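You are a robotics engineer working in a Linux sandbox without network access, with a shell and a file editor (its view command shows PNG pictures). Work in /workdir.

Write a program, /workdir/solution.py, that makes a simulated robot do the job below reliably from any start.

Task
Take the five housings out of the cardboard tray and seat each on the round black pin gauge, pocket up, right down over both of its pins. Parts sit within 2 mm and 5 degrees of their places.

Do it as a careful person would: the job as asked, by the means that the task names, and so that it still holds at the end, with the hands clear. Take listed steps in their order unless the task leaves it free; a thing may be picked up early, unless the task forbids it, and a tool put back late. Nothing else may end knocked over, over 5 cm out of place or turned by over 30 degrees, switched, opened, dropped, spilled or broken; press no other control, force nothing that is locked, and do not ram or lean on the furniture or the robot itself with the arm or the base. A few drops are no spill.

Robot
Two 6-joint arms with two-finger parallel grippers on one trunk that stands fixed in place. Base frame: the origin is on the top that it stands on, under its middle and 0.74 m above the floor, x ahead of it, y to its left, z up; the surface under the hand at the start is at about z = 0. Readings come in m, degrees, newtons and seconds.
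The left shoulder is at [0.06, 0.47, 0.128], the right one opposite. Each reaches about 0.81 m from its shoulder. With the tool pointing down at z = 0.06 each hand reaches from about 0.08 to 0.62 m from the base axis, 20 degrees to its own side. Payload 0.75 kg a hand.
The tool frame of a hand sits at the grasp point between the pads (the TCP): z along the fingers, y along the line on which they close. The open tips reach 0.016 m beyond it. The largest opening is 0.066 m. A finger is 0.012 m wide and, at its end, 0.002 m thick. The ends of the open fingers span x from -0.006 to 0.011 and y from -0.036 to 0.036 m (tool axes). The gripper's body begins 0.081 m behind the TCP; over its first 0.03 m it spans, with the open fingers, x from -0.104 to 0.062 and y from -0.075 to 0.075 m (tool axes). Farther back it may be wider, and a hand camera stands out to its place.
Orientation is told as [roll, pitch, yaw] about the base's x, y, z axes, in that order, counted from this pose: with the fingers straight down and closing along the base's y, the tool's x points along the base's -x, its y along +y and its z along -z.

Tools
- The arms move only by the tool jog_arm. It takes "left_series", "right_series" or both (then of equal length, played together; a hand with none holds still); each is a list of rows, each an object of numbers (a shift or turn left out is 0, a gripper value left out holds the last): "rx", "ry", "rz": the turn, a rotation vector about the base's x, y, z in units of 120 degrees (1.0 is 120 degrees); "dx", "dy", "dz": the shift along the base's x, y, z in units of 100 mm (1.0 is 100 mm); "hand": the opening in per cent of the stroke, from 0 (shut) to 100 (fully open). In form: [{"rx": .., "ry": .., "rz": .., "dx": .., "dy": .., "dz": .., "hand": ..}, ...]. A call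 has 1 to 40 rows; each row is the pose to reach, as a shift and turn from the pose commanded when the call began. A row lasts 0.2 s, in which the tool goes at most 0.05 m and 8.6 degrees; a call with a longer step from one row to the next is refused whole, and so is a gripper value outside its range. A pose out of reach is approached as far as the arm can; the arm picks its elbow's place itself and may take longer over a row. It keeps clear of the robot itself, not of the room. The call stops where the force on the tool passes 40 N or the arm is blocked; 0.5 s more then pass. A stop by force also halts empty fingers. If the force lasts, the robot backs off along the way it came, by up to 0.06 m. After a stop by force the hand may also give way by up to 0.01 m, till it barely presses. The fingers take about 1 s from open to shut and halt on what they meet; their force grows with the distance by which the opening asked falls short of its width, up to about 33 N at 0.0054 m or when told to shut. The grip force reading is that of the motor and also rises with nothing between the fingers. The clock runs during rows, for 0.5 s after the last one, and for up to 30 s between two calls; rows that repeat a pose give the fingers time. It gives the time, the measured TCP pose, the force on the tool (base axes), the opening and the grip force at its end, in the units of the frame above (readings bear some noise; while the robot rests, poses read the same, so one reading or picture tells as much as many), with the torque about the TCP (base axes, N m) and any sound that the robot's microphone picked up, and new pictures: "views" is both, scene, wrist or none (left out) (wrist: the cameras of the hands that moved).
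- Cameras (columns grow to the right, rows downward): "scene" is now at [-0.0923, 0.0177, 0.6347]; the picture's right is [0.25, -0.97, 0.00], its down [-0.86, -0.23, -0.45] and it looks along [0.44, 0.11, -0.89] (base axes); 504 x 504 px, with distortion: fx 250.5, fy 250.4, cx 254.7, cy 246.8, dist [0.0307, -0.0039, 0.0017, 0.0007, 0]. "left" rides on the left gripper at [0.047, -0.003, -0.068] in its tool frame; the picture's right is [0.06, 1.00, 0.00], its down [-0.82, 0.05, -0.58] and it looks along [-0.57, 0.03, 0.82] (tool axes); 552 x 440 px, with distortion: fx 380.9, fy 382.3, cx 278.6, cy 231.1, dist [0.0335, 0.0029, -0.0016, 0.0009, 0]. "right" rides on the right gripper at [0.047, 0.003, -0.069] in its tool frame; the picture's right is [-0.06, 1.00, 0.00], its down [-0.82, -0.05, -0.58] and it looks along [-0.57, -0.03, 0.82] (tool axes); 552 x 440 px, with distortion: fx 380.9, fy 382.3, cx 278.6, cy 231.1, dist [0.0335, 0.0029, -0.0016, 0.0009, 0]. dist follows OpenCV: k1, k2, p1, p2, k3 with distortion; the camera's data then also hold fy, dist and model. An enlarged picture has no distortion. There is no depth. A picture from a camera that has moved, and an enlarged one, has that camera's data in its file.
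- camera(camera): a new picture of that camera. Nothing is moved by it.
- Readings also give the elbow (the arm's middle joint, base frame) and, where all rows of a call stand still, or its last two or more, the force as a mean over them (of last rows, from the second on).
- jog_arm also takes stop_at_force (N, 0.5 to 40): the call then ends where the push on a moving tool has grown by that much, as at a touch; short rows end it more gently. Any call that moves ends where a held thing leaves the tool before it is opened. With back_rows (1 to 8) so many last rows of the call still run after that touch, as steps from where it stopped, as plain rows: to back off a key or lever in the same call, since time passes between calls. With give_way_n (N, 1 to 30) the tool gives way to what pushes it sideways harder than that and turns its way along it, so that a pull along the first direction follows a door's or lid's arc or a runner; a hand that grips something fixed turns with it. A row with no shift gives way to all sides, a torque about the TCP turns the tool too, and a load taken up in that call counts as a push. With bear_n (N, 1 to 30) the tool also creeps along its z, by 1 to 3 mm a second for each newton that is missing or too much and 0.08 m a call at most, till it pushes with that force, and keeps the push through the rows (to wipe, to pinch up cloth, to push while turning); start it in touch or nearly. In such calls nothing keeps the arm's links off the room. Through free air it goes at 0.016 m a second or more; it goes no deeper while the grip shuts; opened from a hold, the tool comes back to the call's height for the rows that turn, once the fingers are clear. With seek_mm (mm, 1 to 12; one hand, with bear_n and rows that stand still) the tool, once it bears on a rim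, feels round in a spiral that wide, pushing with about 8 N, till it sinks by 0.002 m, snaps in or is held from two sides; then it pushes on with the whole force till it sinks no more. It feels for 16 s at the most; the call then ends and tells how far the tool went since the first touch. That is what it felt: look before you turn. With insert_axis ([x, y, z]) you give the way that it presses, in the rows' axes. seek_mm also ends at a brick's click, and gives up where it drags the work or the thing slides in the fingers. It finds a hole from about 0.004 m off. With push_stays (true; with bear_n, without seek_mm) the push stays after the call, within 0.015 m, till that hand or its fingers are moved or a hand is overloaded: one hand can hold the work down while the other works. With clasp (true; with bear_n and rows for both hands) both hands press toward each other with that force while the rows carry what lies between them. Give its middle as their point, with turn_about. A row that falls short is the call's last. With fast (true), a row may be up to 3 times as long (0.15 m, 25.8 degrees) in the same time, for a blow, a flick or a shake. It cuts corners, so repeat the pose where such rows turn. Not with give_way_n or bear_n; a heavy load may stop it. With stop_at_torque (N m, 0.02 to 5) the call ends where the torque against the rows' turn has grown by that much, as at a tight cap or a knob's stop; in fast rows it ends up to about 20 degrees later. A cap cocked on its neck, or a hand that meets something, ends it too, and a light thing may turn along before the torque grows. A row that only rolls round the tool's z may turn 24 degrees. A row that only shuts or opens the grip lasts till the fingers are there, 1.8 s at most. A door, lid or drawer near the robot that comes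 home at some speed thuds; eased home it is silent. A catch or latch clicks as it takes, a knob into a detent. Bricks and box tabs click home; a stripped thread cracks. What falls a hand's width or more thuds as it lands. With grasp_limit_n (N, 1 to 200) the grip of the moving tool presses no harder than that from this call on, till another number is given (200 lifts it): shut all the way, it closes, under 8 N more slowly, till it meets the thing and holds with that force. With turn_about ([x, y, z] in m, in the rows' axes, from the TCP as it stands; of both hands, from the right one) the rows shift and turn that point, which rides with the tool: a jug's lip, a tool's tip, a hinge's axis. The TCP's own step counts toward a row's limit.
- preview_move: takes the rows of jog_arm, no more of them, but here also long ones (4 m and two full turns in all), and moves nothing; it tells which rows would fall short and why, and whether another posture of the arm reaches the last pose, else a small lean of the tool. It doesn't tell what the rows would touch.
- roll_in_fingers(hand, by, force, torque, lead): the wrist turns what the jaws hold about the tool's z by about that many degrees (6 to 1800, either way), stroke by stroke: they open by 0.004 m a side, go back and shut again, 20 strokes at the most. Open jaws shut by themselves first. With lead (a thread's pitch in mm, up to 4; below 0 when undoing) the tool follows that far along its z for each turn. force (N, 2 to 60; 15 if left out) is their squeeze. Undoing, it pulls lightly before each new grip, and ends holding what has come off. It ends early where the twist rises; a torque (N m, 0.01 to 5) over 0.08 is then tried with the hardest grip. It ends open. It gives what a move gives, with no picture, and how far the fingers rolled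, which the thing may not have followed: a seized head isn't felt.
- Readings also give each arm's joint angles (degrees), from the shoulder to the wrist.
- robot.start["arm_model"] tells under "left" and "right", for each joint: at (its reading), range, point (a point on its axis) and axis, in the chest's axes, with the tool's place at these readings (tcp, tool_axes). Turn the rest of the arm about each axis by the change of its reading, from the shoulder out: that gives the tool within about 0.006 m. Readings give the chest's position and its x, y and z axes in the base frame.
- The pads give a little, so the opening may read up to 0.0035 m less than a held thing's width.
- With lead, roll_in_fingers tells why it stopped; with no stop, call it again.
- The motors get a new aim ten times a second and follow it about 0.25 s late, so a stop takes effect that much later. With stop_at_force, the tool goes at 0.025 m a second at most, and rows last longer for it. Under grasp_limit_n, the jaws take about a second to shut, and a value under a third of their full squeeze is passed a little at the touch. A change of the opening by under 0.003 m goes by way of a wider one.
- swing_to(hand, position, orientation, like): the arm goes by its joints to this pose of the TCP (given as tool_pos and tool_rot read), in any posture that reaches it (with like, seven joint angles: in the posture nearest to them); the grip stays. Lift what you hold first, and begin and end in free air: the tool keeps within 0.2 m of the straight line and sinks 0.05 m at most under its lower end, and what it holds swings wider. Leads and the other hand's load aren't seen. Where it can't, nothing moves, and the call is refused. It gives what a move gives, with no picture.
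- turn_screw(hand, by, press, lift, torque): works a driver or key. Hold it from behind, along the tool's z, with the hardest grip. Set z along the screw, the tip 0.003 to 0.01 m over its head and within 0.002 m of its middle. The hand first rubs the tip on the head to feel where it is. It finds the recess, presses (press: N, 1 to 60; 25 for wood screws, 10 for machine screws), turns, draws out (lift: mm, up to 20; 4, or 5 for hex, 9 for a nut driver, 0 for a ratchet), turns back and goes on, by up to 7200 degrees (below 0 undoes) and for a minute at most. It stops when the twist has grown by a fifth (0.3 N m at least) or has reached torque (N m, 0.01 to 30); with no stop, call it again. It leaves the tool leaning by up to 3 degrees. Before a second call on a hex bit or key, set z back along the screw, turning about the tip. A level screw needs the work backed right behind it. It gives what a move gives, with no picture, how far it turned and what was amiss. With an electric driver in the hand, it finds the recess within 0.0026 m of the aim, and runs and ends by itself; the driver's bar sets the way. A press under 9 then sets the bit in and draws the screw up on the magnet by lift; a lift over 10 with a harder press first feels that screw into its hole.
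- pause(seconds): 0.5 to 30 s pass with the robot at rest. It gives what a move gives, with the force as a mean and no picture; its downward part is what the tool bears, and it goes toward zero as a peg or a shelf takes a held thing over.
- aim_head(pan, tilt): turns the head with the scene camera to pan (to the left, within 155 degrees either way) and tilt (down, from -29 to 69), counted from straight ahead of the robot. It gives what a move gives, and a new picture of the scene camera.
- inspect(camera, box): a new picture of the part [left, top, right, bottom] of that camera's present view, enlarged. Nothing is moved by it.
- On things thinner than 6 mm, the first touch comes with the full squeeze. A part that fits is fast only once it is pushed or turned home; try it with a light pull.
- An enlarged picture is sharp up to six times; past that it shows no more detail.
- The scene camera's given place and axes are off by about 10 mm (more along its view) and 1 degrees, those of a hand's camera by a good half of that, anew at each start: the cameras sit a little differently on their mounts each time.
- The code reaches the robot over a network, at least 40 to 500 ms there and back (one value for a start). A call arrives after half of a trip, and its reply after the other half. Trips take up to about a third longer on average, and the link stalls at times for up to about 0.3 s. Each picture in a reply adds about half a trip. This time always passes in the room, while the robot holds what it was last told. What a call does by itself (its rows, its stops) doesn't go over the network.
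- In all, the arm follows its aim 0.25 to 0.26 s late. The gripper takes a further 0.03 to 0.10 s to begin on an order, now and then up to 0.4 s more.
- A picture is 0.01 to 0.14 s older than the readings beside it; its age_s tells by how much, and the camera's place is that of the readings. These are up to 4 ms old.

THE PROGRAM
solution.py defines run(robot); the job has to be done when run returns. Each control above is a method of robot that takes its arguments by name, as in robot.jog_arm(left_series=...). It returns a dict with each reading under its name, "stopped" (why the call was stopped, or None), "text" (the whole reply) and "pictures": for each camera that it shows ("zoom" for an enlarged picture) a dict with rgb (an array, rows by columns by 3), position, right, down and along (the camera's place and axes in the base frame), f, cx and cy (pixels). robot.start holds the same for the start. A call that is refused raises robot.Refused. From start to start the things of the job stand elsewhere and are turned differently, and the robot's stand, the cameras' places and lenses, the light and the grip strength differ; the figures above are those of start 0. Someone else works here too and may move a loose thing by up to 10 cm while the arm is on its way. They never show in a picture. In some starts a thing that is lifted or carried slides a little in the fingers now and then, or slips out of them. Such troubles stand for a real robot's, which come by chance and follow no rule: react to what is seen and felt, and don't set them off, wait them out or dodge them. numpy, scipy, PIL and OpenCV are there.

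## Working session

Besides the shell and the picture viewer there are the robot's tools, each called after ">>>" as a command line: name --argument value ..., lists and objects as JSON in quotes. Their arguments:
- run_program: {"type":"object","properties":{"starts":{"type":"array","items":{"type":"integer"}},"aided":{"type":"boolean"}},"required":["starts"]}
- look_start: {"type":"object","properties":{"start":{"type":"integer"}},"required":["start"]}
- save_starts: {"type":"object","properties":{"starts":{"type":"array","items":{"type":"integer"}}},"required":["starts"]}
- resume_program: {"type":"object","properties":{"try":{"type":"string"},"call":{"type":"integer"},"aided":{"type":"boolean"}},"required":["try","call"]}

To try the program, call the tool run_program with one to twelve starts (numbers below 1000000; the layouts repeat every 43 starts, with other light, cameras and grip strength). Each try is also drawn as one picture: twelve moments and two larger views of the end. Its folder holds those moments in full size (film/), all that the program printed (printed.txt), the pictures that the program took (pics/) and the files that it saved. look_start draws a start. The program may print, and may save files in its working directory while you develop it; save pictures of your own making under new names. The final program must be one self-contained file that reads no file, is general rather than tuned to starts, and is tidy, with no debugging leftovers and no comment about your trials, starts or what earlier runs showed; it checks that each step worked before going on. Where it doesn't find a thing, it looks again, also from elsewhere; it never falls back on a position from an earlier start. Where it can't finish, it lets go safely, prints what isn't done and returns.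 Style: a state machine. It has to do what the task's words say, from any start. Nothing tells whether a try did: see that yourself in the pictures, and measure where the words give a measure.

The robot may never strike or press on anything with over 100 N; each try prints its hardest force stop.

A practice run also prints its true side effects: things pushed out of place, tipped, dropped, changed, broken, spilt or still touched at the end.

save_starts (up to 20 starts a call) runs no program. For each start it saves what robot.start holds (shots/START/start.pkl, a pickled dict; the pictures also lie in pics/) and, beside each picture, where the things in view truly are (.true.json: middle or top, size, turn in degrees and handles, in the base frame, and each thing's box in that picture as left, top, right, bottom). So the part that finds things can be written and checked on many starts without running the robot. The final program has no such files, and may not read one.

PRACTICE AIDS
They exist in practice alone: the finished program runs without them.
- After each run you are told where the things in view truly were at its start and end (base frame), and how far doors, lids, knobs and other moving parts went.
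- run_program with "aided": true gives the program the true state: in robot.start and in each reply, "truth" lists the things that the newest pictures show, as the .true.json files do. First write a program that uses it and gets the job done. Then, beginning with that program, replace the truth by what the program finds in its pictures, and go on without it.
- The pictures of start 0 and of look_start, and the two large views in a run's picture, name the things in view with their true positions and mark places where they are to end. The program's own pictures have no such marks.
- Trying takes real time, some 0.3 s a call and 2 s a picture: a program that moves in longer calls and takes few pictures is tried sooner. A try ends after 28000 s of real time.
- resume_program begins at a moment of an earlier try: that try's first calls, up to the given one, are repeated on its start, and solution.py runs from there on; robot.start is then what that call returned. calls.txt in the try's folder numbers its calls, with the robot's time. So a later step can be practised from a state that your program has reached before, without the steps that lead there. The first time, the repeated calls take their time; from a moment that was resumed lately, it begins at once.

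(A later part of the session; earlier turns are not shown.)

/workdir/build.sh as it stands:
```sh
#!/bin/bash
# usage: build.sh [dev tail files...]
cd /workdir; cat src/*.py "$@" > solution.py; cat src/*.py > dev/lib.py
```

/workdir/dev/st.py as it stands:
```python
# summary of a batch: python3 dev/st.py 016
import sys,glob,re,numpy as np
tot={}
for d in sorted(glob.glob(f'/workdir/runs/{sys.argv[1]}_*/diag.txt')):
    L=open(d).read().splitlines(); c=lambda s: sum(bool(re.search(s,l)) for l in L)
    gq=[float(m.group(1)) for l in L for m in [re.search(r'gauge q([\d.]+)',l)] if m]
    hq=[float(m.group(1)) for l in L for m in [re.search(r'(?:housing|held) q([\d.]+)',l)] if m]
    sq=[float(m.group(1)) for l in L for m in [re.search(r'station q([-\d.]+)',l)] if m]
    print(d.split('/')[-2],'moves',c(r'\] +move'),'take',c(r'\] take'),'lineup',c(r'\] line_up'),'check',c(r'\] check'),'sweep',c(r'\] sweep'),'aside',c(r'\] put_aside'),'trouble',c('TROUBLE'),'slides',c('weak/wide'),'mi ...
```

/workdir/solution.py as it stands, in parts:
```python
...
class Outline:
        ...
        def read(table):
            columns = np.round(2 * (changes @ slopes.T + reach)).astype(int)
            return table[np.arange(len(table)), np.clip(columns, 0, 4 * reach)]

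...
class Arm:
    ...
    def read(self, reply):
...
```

>>> run_program --starts '[228,47,88,54,30,73,94,31,32,80,26,91]'

```text
start 228: the program ran to its end; ended at 904 s after 403 calls; force stops 0; side effects: none; picture: runs/031_start228/film.png
truly, at the start (base frame, m): deburred housing middle [0.251, 0.293, 0.012], turned 116.0 degrees; deburred housing middle [0.334, 0.196, 0.012], turned -74.0 degrees; deburred housing middle [0.224, 0.075, 0.012], turned -112.0 degrees; deburred housing middle [0.354, 0.062, 0.012], turned -41.0 degrees; deburred housing middle [0.238, -0.032, 0.012], turned 96.0 degrees; gauging leaflet middle [0.559, -0.128, 0.133], turned -94.0 degrees; tagged cardboard tray middle [0.267, 0.139, 0.026], turned 10.0 degrees
truly, at the end (base frame, m): deburred housing middle [0.349, -0.178, 0.027], turned -108.0 degrees; deburred housing middle [0.39, -0.235, 0.027], turned -179.0 degrees; deburred housing middle [0.282, -0.2, 0.027], turned -36.0 degrees; deburred housing middle [0.349, -0.292, 0.027], turned 108.0 degrees; deburred housing middle [0.282, -0.27, 0.027], turned 36.0 degrees; tagged cardboard tray middle [0.268, 0.138, 0.026], turned 10.0 degrees; gauging leaflet middle [0.559, -0.128, 0.133], turned -94.0 degrees
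All housings are seated.

start 47: the program ran to its end; ended at 748 s after 387 calls; force stops 0; side effects: none; picture: runs/031_start47/film.png
truly, at the start (base frame, m): deburred housing middle [0.251, 0.286, 0.012], turned -97.0 degrees; deburred housing middle [0.366, 0.239, 0.012], turned -122.0 degrees; deburred housing middle [0.272, 0.197, 0.012], turned -160.0 degrees; deburred housing middle [0.351, 0.127, 0.012], turned -155.0 degrees; deburred housing middle [0.343, 0.005, 0.012], turned -134.0 degrees; tagged cardboard tray middle [0.312, 0.177, 0.026], turned 8.0 degrees; gauging leaflet middle [0.578, 0.027, 0.133], turned -91.0 degrees
truly, at the end (base frame, m): deburred housing middle [0.299, -0.128, 0.027], turned -108.0 degrees; deburred housing middle [0.34, -0.185, 0.027], turned -179.0 degrees; deburred housing middle [0.232, -0.15, 0.027], turned -36.0 degrees; deburred housing middle [0.299, -0.242, 0.027], turned 108.0 degrees; deburred housing middle [0.232, -0.22, 0.027], turned 36.0 degrees; tagged cardboard tray middle [0.312, 0.177, 0.026], turned 8.0 degrees
All housings are seated.

start 88: the program ran to its end; ended at 773 s after 402 calls; force stops 0; side effects: none; picture: runs/031_start88/film.png
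truly, at the start (base frame, m): deburred housing middle [0.232, 0.361, 0.012], turned -157.0 degrees; deburred housing middle [0.335, 0.29, 0.012], turned 175.0 degrees; deburred housing middle [0.226, 0.268, 0.012], turned -94.0 degrees; deburred housing middle [0.319, 0.152, 0.012], turned -115.0 degrees; deburred housing middle [0.194, 0.158, 0.012], turned 103.0 degrees; tagged cardboard tray middle [0.276, 0.244, 0.026], turned -11.0 degrees
truly, at the end (base frame, m): deburred housing middle [0.298, -0.078, 0.027], turned -108.0 degrees; deburred housing middle [0.34, -0.135, 0.027], turned -179.0 degrees; deburred housing middle [0.231, -0.1, 0.027], turned -36.0 degrees; deburred housing middle [0.232, -0.17, 0.027], turned 36.0 degrees; deburred housing middle [0.299, -0.192, 0.027], turned 108.0 degrees; tagged cardboard tray middle [0.276, 0.244, 0.026], turned -11.0 degrees
carry: the right arm stopped: stopped in row 11 (right hand): the held thing left the tool; the commanded pose is now the measured one
All housings are seated.

start 54: the program ran to its end; ended at 676 s after 353 calls; force stops 0; side effects: none; picture: runs/031_start54/film.png
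truly, at the start (base frame, m): deburred housing middle [0.264, 0.333, 0.012], turned -19.0 degrees; deburred housing middle [0.319, 0.254, 0.012], turned -114.0 degrees; deburred housing middle [0.221, 0.153, 0.012], turned 59.0 degrees; deburred housing middle [0.329, 0.036, 0.012], turned -180.0 degrees; deburred housing middle [0.228, 0.011, 0.012], turned -49.0 degrees; gauging leaflet middle [0.553, -0.046, 0.133], turned -77.0 degrees; tagged cardboard tray middle [0.288, 0.186, 0.026], turned 1.0 degrees
truly, at the end (base frame, m): deburred housing middle [0.298, -0.128, 0.027], turned -108.0 degrees; deburred housing middle [0.34, -0.185, 0.027], turned 180.0 degrees; deburred housing middle [0.232, -0.15, 0.027], turned -36.0 degrees; deburred housing middle [0.299, -0.242, 0.027], turned 108.0 degrees; deburred housing middle [0.232, -0.22, 0.027], turned 36.0 degrees; tagged cardboard tray middle [0.288, 0.186, 0.026], turned 1.0 degrees
All housings are seated.

start 30: the program ran to its end; ended at 1434 s after 591 calls; force stops 0; side effects: none; picture: runs/031_start30/film.png
truly, at the start (base frame, m): deburred housing middle [0.299, 0.266, 0.012], turned -16.0 degrees; deburred housing middle [0.358, 0.19, 0.012], turned -111.0 degrees; deburred housing middle [0.275, 0.141, 0.012], turned 3.0 degrees; deburred housing middle [0.388, 0.098, 0.012], turned -63.0 degrees; deburred housing middle [0.282, -0.07, 0.012], turned -156.0 degrees; tagged cardboard tray middle [0.332, 0.12, 0.026], turned 4.0 degrees; gauging leaflet middle [0.58, -0.127, 0.133], turned -94.0 degrees
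truly, at the end (base frame, m): deburred housing middle [0.299, -0.178, 0.027], turned -108.0 degrees; deburred housing middle [0.34, -0.235, 0.027], turned -180.0 degrees; deburred housing middle [0.232, -0.2, 0.027], turned -36.0 degrees; deburred housing middle [0.299, -0.292, 0.027], turned 108.0 degrees; deburred housing middle [0.231, -0.27, 0.027], turned 36.0 degrees; tagged cardboard tray middle [0.332, 0.12, 0.026], turned 4.0 degrees; gauging leaflet middle [0.58, -0.127, 0.133], turned -94.0 degrees
carry: the right arm stopped: stopped in row 9 (right hand): the held thing left the tool; the commanded pose is now the measured one
take: the housing is no longer where it was
carry: the right arm stopped: stopped in row 15 (right hand): the held thing left the tool; the commanded pose is now the measured one
carry: the right arm stopped: stopped in row 10 (right hand): the held thing left the tool; the commanded pose is now the measured one
carry: the right arm stopped: stopped in row 12 (right hand): the held thing left the tool; the commanded pose is now the measured one
carry: the right arm stopped: stopped in row 9 (right hand): the held thing left the tool; the commanded pose is now the measured one
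carry: the right arm stopped: stopped in row 9 (right hand): the held thing left the tool; the commanded pose is now the measured one
carry: the left arm stopped: stopped in row 10 (left hand): the held thing left the tool; the commanded pose is now the measured one
All housings are seated.

start 73: the program ran to its end; ended at 820 s after 394 calls; force stops 0; side effects: none; picture: runs/031_start73/film.png
truly, at the start (base frame, m): deburred housing middle [0.299, 0.266, 0.012], turned -16.0 degrees; deburred housing middle [0.358, 0.19, 0.012], turned -111.0 degrees; deburred housing middle [0.275, 0.141, 0.012], turned 3.0 degrees; deburred housing middle [0.388, 0.098, 0.012], turned -63.0 degrees; deburred housing middle [0.282, -0.07, 0.012], turned -156.0 degrees; tagged cardboard tray middle [0.332, 0.12, 0.026], turned 4.0 degrees; gauging leaflet middle [0.58, -0.127, 0.133], turned -94.0 degrees
truly, at the end (base frame, m): deburred housing middle [0.299, -0.178, 0.027], turned -107.0 degrees; deburred housing middle [0.34, -0.235, 0.027], turned -180.0 degrees; deburred housing middle [0.232, -0.2, 0.027], turned -36.0 degrees; deburred housing middle [0.299, -0.292, 0.027], turned 108.0 degrees; deburred housing middle [0.232, -0.27, 0.027], turned 36.0 degrees; tagged cardboard tray middle [0.332, 0.12, 0.026], turned 4.0 degrees; gauging leaflet middle [0.58, -0.127, 0.133], turned -94.0 degrees
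carry: the right arm stopped: stopped in row 14 (right hand): the held thing left the tool; the commanded pose is now the measured one
All housings are seated.

start 94: the program ran to its end; ended at 735 s after 377 calls; force stops 0; side effects: none; picture: runs/031_start94/film.png
truly, at the start (base frame, m): deburred housing middle [0.276, 0.311, 0.012], turned -6.0 degrees; deburred housing middle [0.371, 0.302, 0.012], turned -80.0 degrees; deburred housing middle [0.329, 0.195, 0.012], turned -170.0 degrees; deburred housing middle [0.418, 0.113, 0.012], turned 165.0 degrees; deburred housing middle [0.361, -0.013, 0.012], turned 11.0 degrees; tagged cardboard tray middle [0.334, 0.174, 0.026], turned 14.0 degrees; gauging leaflet middle [0.66, -0.05, 0.133], turned -92.0 degrees
truly, at the end (base frame, m): deburred housing middle [0.349, -0.178, 0.027], turned -108.0 degrees; deburred housing middle [0.39, -0.235, 0.027], turned 180.0 degrees; deburred housing middle [0.282, -0.2, 0.027], turned -36.0 degrees; deburred housing middle [0.349, -0.292, 0.027], turned 108.0 degrees; deburred housing middle [0.282, -0.27, 0.027], turned 36.0 degrees; tagged cardboard tray middle [0.334, 0.174, 0.026], turned 14.0 degrees
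All housings are seated.

start 31: the program ran to its end; ended at 895 s after 431 calls; force stops 0; side effects: none; picture: runs/031_start31/film.png
truly, at the start (base frame, m): deburred housing middle [0.334, 0.321, 0.012], turned -34.0 degrees; deburred housing middle [0.384, 0.211, 0.012], turned -113.0 degrees; deburred housing middle [0.327, 0.094, 0.012], turned 72.0 degrees; deburred housing middle [0.426, 0.075, 0.012], turned -23.0 degrees; deburred housing middle [0.092, 0.0, 0.009], turned -101.0 degrees; tagged cardboard tray middle [0.355, 0.143, 0.026], turned 2.0 degrees; gauging leaflet middle [0.614, -0.143, 0.133], turned -89.0 degrees
truly, at the end (base frame, m): deburred housing middle [0.349, -0.178, 0.027], turned -108.0 degrees; deburred housing middle [0.39, -0.235, 0.027], turned 180.0 degrees; deburred housing middle [0.282, -0.27, 0.027], turned 36.0 degrees; deburred housing middle [0.349, -0.292, 0.027], turned 108.0 degrees; deburred housing middle [0.281, -0.199, 0.027], turned -36.0 degrees; tagged cardboard tray middle [0.355, 0.143, 0.026], turned 2.0 degrees; gauging leaflet middle [0.614, -0.143, 0.133], turned -89.0 degrees
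take: the housing is no longer where it was
carry: the right arm stopped: stopped in row 10 (right hand): the held thing left the tool; the commanded pose is now the measured one
All housings are seated.

start 32: the program ran to its end; ended at 673 s after 355 calls; force stops 0; side effects: none; picture: runs/031_start32/film.png
truly, at the start (base frame, m): deburred housing middle [0.304, 0.318, 0.012], turned -165.0 degrees; deburred housing middle [0.357, 0.239, 0.012], turned -109.0 degrees; deburred housing middle [0.271, 0.185, 0.012], turned 157.0 degrees; deburred housing middle [0.367, 0.095, 0.012], turned 136.0 degrees; deburred housing middle [0.322, 0.018, 0.012], turned 16.0 degrees; tagged cardboard tray middle [0.332, 0.169, 0.026], turned 6.0 degrees; gauging leaflet middle [0.631, -0.155, 0.133], turned -95.0 degrees
truly, at the end (base frame, m): deburred housing middle [0.349, -0.178, 0.027], turned -108.0 degrees; deburred housing middle [0.39, -0.235, 0.027], turned 180.0 degrees; deburred housing middle [0.282, -0.199, 0.027], turned -36.0 degrees; deburred housing middle [0.349, -0.292, 0.027], turned 108.0 degrees; deburred housing middle [0.282, -0.27, 0.027], turned 36.0 degrees; tagged cardboard tray middle [0.332, 0.169, 0.026], turned 6.0 degrees; gauging leaflet middle [0.631, -0.155, 0.133], turned -95.0 degrees
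All housings are seated.

start 80: the program ran to its end; ended at 749 s after 375 calls; force stops 0; side effects: none; picture: runs/031_start80/film.png
truly, at the start (base frame, m): deburred housing middle [0.396, 0.357, 0.012], turned 90.0 degrees; deburred housing middle [0.422, 0.261, 0.012], turned -114.0 degrees; deburred housing middle [0.334, 0.231, 0.012], turned 90.0 degrees; deburred housing middle [0.456, 0.158, 0.012], turned -62.0 degrees; deburred housing middle [0.368, 0.044, 0.012], turned 11.0 degrees; tagged cardboard tray middle [0.391, 0.193, 0.026], turned 1.0 degrees; gauging leaflet middle [0.637, -0.184, 0.133], turned -92.0 degrees
truly, at the end (base frame, m): deburred housing middle [0.348, -0.128, 0.027], turned -108.0 degrees; deburred housing middle [0.39, -0.185, 0.027], turned 180.0 degrees; deburred housing middle [0.282, -0.15, 0.027], turned -36.0 degrees; deburred housing middle [0.349, -0.242, 0.027], turned 108.0 degrees; deburred housing middle [0.282, -0.22, 0.027], turned 36.0 degrees; tagged cardboard tray middle [0.391, 0.193, 0.026], turned 1.0 degrees; gauging leaflet middle [0.637, -0.184, 0.133], turned -92.0 degrees
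take: the housing is no longer where it was
All housings are seated.

start 26: the program ran to its end; ended at 616 s after 307 calls; force stops 0; side effects: none; picture: runs/031_start26/film.png
truly, at the start (base frame, m): deburred housing middle [0.147, 0.241, 0.012], turned 154.0 degrees; deburred housing middle [0.251, 0.24, 0.012], turned -82.0 degrees; deburred housing middle [0.175, 0.137, 0.012], turned 83.0 degrees; deburred housing middle [0.223, 0.057, 0.012], turned -164.0 degrees; deburred housing middle [0.222, -0.012, 0.012], turned -165.0 degrees; tagged cardboard tray middle [0.212, 0.13, 0.026], turned 13.0 degrees; gauging leaflet middle [0.622, -0.172, 0.133], turned -92.0 degrees
truly, at the end (base frame, m): deburred housing middle [0.349, -0.178, 0.027], turned -108.0 degrees; deburred housing middle [0.39, -0.235, 0.027], turned 180.0 degrees; deburred housing middle [0.282, -0.2, 0.027], turned -36.0 degrees; deburred housing middle [0.349, -0.292, 0.027], turned 108.0 degrees; deburred housing middle [0.282, -0.27, 0.027], turned 36.0 degrees; tagged cardboard tray middle [0.213, 0.13, 0.026], turned 13.0 degrees; gauging leaflet middle [0.622, -0.172, 0.133], turned -92.0 degrees
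All housings are seated.

start 91: the program ran to its end; ended at 782 s after 362 calls; force stops 0; side effects: none; picture: runs/031_start91/film.png
truly, at the start (base frame, m): deburred housing middle [0.116, 0.278, 0.012], turned 105.0 degrees; deburred housing middle [0.274, 0.207, 0.012], turned -68.0 degrees; deburred housing middle [0.214, 0.075, 0.012], turned -79.0 degrees; deburred housing middle [0.286, 0.068, 0.012], turned 100.0 degrees; deburred housing middle [0.194, -0.031, 0.012], turned 75.0 degrees; tagged cardboard tray middle [0.215, 0.128, 0.026], turned 12.0 degrees; gauging leaflet middle [0.538, -0.09, 0.133], turned -84.0 degrees
truly, at the end (base frame, m): deburred housing middle [0.249, -0.178, 0.027], turned -108.0 degrees; deburred housing middle [0.29, -0.235, 0.027], turned 179.0 degrees; deburred housing middle [0.182, -0.199, 0.027], turned -36.0 degrees; deburred housing middle [0.249, -0.292, 0.027], turned 108.0 degrees; deburred housing middle [0.182, -0.27, 0.027], turned 36.0 degrees; tagged cardboard tray middle [0.215, 0.127, 0.026], turned 12.0 degrees; gauging leaflet middle [0.538, -0.09, 0.133], turned -84.0 degrees
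take: the housing is no longer where it was
All housings are seated.
```

```bash
cd /workdir; python3 dev/st.py 031; grep -h "move \|TROUBLE\|\] sweep\|\] seek\|\] shove" runs/031_start30/diag.txt | cut -c1-150
```

```text
031_start228 moves 11 take 10 lineup 6 check 5 sweep 0 aside 0 trouble 0 slides 0 minq g 0.69 h 0.79 st 0.85 END cpu 112 patience 79 placed 5 t 903.1
031_start26 moves 8 take 8 lineup 5 check 5 sweep 0 aside 0 trouble 0 slides 0 minq g 0.61 h 0.79 st 0.84 END cpu 87 patience 82 placed 5 t 615.3
031_start30 moves 20 take 19 lineup 5 check 5 sweep 0 aside 0 trouble 8 slides 5 minq g 0.7 h 0.59 st 0.84 END cpu 210 patience 62 placed 5 t 1432.6
031_start31 moves 16 take 12 lineup 5 check 5 sweep 0 aside 0 trouble 2 slides 1 minq g 0.65 h 0.76 st 0.84 END cpu 130 patience 72 placed 5 t 894.1
031_start32 moves 10 take 9 lineup 5 check 5 sweep 0 aside 0 trouble 0 slides 0 minq g 0.67 h 0.77 st 0.84 END cpu 106 patience 80 placed 5 t 672.7
031_start47 moves 11 take 10 lineup 5 check 5 sweep 0 aside 0 trouble 0 slides 0 minq g 0.67 h 0.77 st 0.86 END cpu 114 patience 79 placed 5 t 747.5
031_start54 moves 10 take 10 lineup 5 check 5 sweep 0 aside 0 trouble 0 slides 1 minq g 0.64 h 0.7 st 0.85 END cpu 103 patience 80 placed 5 t 675.6
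031_start73 moves 12 take 11 lineup 5 check 5 sweep 0 aside 0 trouble 1 slides 0 minq g 0.68 h 0.77 st 0.84 END cpu 120 patience 77 placed 5 t 819.4
031_start80 moves 11 take 11 lineup 5 check 5 sweep 0 aside 0 trouble 1 slides 1 minq g 0.7 h 0.77 st 0.85 END cpu 113 patience 78 placed 5 t 748.6
031_start88 moves 12 take 11 lineup 5 check 5 sweep 0 aside 0 trouble 1 slides 0 minq g 0.7 h 0.77 st 0.84 END cpu 110 patience 77 placed 5 t 773.2
031_start91 moves 11 take 10 lineup 5 check 5 sweep 0 aside 0 trouble 1 slides 1 minq g 0.69 h 0.79 st 0.85 END cpu 105 patience 78 placed 5 t 781.0
031_start94 moves 11 take 10 lineup 5 check 5 sweep 0 aside 0 trouble 0 slides 0 minq g 0.66 h 0.76 st 0.86 END cpu 113 patience 79 placed 5 t 734.6
[16]    move right (306.6,-75.0,3.0 y-157.2 t0.0) pinch 187 0 merit 7.7 -> (110.0,-190.0,0.0 y105.0 t0.0) None
[47]    move right (111.1,-187.4,0.0 y104.5 t0.0) diam 0 0 merit 11.7 -> (238.0,-280.3,17.5 y34.8 t0.0) 3
[60] TROUBLE carry Trouble('the right arm stopped: stopped in row 9 (right hand): the held thing left the tool; the commanded pose is now the measured
[69]    move right (110.9,-187.8,0.0 y104.9 t0.0) diam 0 0 merit 11.7 -> (238.0,-280.3,17.5 y34.8 t0.0) 3
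[77] TROUBLE take Trouble('the housing is no longer where it was') | truth 
[83]    move right (164.1,-130.2,0.0 y110.1 t0.0) diam 0 0 merit 11.6 -> (238.0,-280.3,17.5 y34.8 t0.0) 3
[101] TROUBLE carry Trouble('the right arm stopped: stopped in row 15 (right hand): the held thing left the tool; the commanded pose is now the measur
[125] seek t=253
[126]    move right (164.0,-175.2,25.4 y132.2 t90.6) diam 60 -90 merit 10.5 -> (401.4,-405.3,16.1 y45.0 t40.0) None
[157]    move right (401.6,-401.3,0.0 y42.0 t0.0) diam 0 0 merit 7.2 -> (238.0,-280.3,17.5 y34.8 t0.0) 3
[170] TROUBLE carry Trouble('the right arm stopped: stopped in row 10 (right hand): the held thing left the tool; the commanded pose is now the measur
[179]    move right (397.1,-403.0,0.0 y40.5 t0.0) diam 0 0 merit 8.9 -> (238.0,-280.3,17.5 y34.8 t0.0) 3
[221]    move left (403.5,94.0,3.0 y-64.4 t0.0) diam 45 0 merit 9.5 -> (170.0,-10.0,0.0 y90.0 t0.0) None
[226]    move left (403.5,94.0,3.0 y-64.4 t0.0) diam 45 0 merit 9.5 -> (170.0,-10.0,0.0 y90.0 t0.0) None
[256]    move right (171.1,-6.4,0.0 y90.9 t0.0) diam 0 0 merit 11.9 -> (313.1,-306.5,17.5 y106.8 t0.0) 4
[269] TROUBLE carry Trouble('the right arm stopped: stopped in row 12 (right hand): the held thing left the tool; the commanded pose is now the measur
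[279]    move right (170.2,-25.3,0.0 y91.0 t0.0) diam 0 0 merit 11.8 -> (313.1,-306.5,17.5 y106.8 t0.0) 4
[292] TROUBLE carry Trouble('the right arm stopped: stopped in row 9 (right hand): the held thing left the tool; the commanded pose is now the measure
[302]    move right (170.4,-27.0,0.0 y91.9 t0.0) diam 0 0 merit 11.8 -> (313.1,-306.5,17.5 y106.8 t0.0) 4
[315] TROUBLE carry Trouble('the right arm stopped: stopped in row 9 (right hand): the held thing left the tool; the commanded pose is now the measure
[325]    move right (171.2,-27.1,0.0 y92.2 t0.0) diam 0 0 merit 11.8 -> (313.1,-306.5,17.5 y106.8 t0.0) 4
[368]    move left (288.5,132.0,3.0 y1.6 t0.0) diam 0 0 merit 11.4 -> (170.0,-10.0,0.0 y60.0 t0.0) None
[398]    move right (168.4,-8.2,0.0 y59.6 t0.0) diam 0 0 merit 11.8 -> (239.8,-200.8,17.5 y-37.2 t0.0) 2
[436]    move left (383.1,186.4,3.0 y-112.0 t0.0) diam 135 0 merit 11.3 -> (170.0,-10.0,0.0 y75.0 t0.0) None
[465]    move right (166.7,-8.6,0.0 y74.1 t0.0) diam 0 0 merit 12.0 -> (361.3,-243.1,17.5 y178.8 t0.0) 0
[501]    move left (315.0,257.5,3.0 y-17.1 t0.0) diam -30 0 merit 11.9 -> (170.0,-10.0,0.0 y75.0 t0.0) None
[515] TROUBLE carry Trouble('the left arm stopped: stopped in row 10 (left hand): the held thing left the tool; the commanded pose is now the measured
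[523]    move left (314.3,261.8,3.0 y-17.6 t0.0) diam -30 0 merit 11.9 -> (170.0,-10.0,0.0 y75.0 t0.0) None
[551]    move right (166.8,-6.2,0.0 y74.8 t0.0) diam 0 0 merit 12.0 -> (315.9,-177.8,17.5 y-109.2 t0.0) 1
```

```bash
cd /workdir && ./build.sh && awk 'length>120' solution.py; md5sum solution.py; python3 - <<'E'
import ast,re,collections
src=open('/workdir/solution.py').read(); t=ast.parse(src)
names=collections.Counter(re.findall(r'[A-Za-z_]\w*',src))
defs=[n.name for n in ast.walk(t) if isinstance(n,(ast.FunctionDef,ast.ClassDef))]+[x.id for n in t.body if isinstance(n,ast.Assign) for tg in n.targets for x in ast.walk(tg) if isinstance(x,ast.Name)]
print('used once:',[d for d in defs if names[d]<2]); print('open/pickle:',re.findall(r'\bopen\(|pickle|truth|imwrite',src))
exec(compile(src,'solution.py','exec'),{'__name__':'__main__'}) ; print('imports ok', len(src.splitlines()))
E
cp solution.py dev/final_$(md5sum solution.py | cut -c1-8).py
```

```text
ddfd91435ed0fdaafa02cf1e617dffa4  solution.py
used once: []
open/pickle: []
imports ok 1908
```

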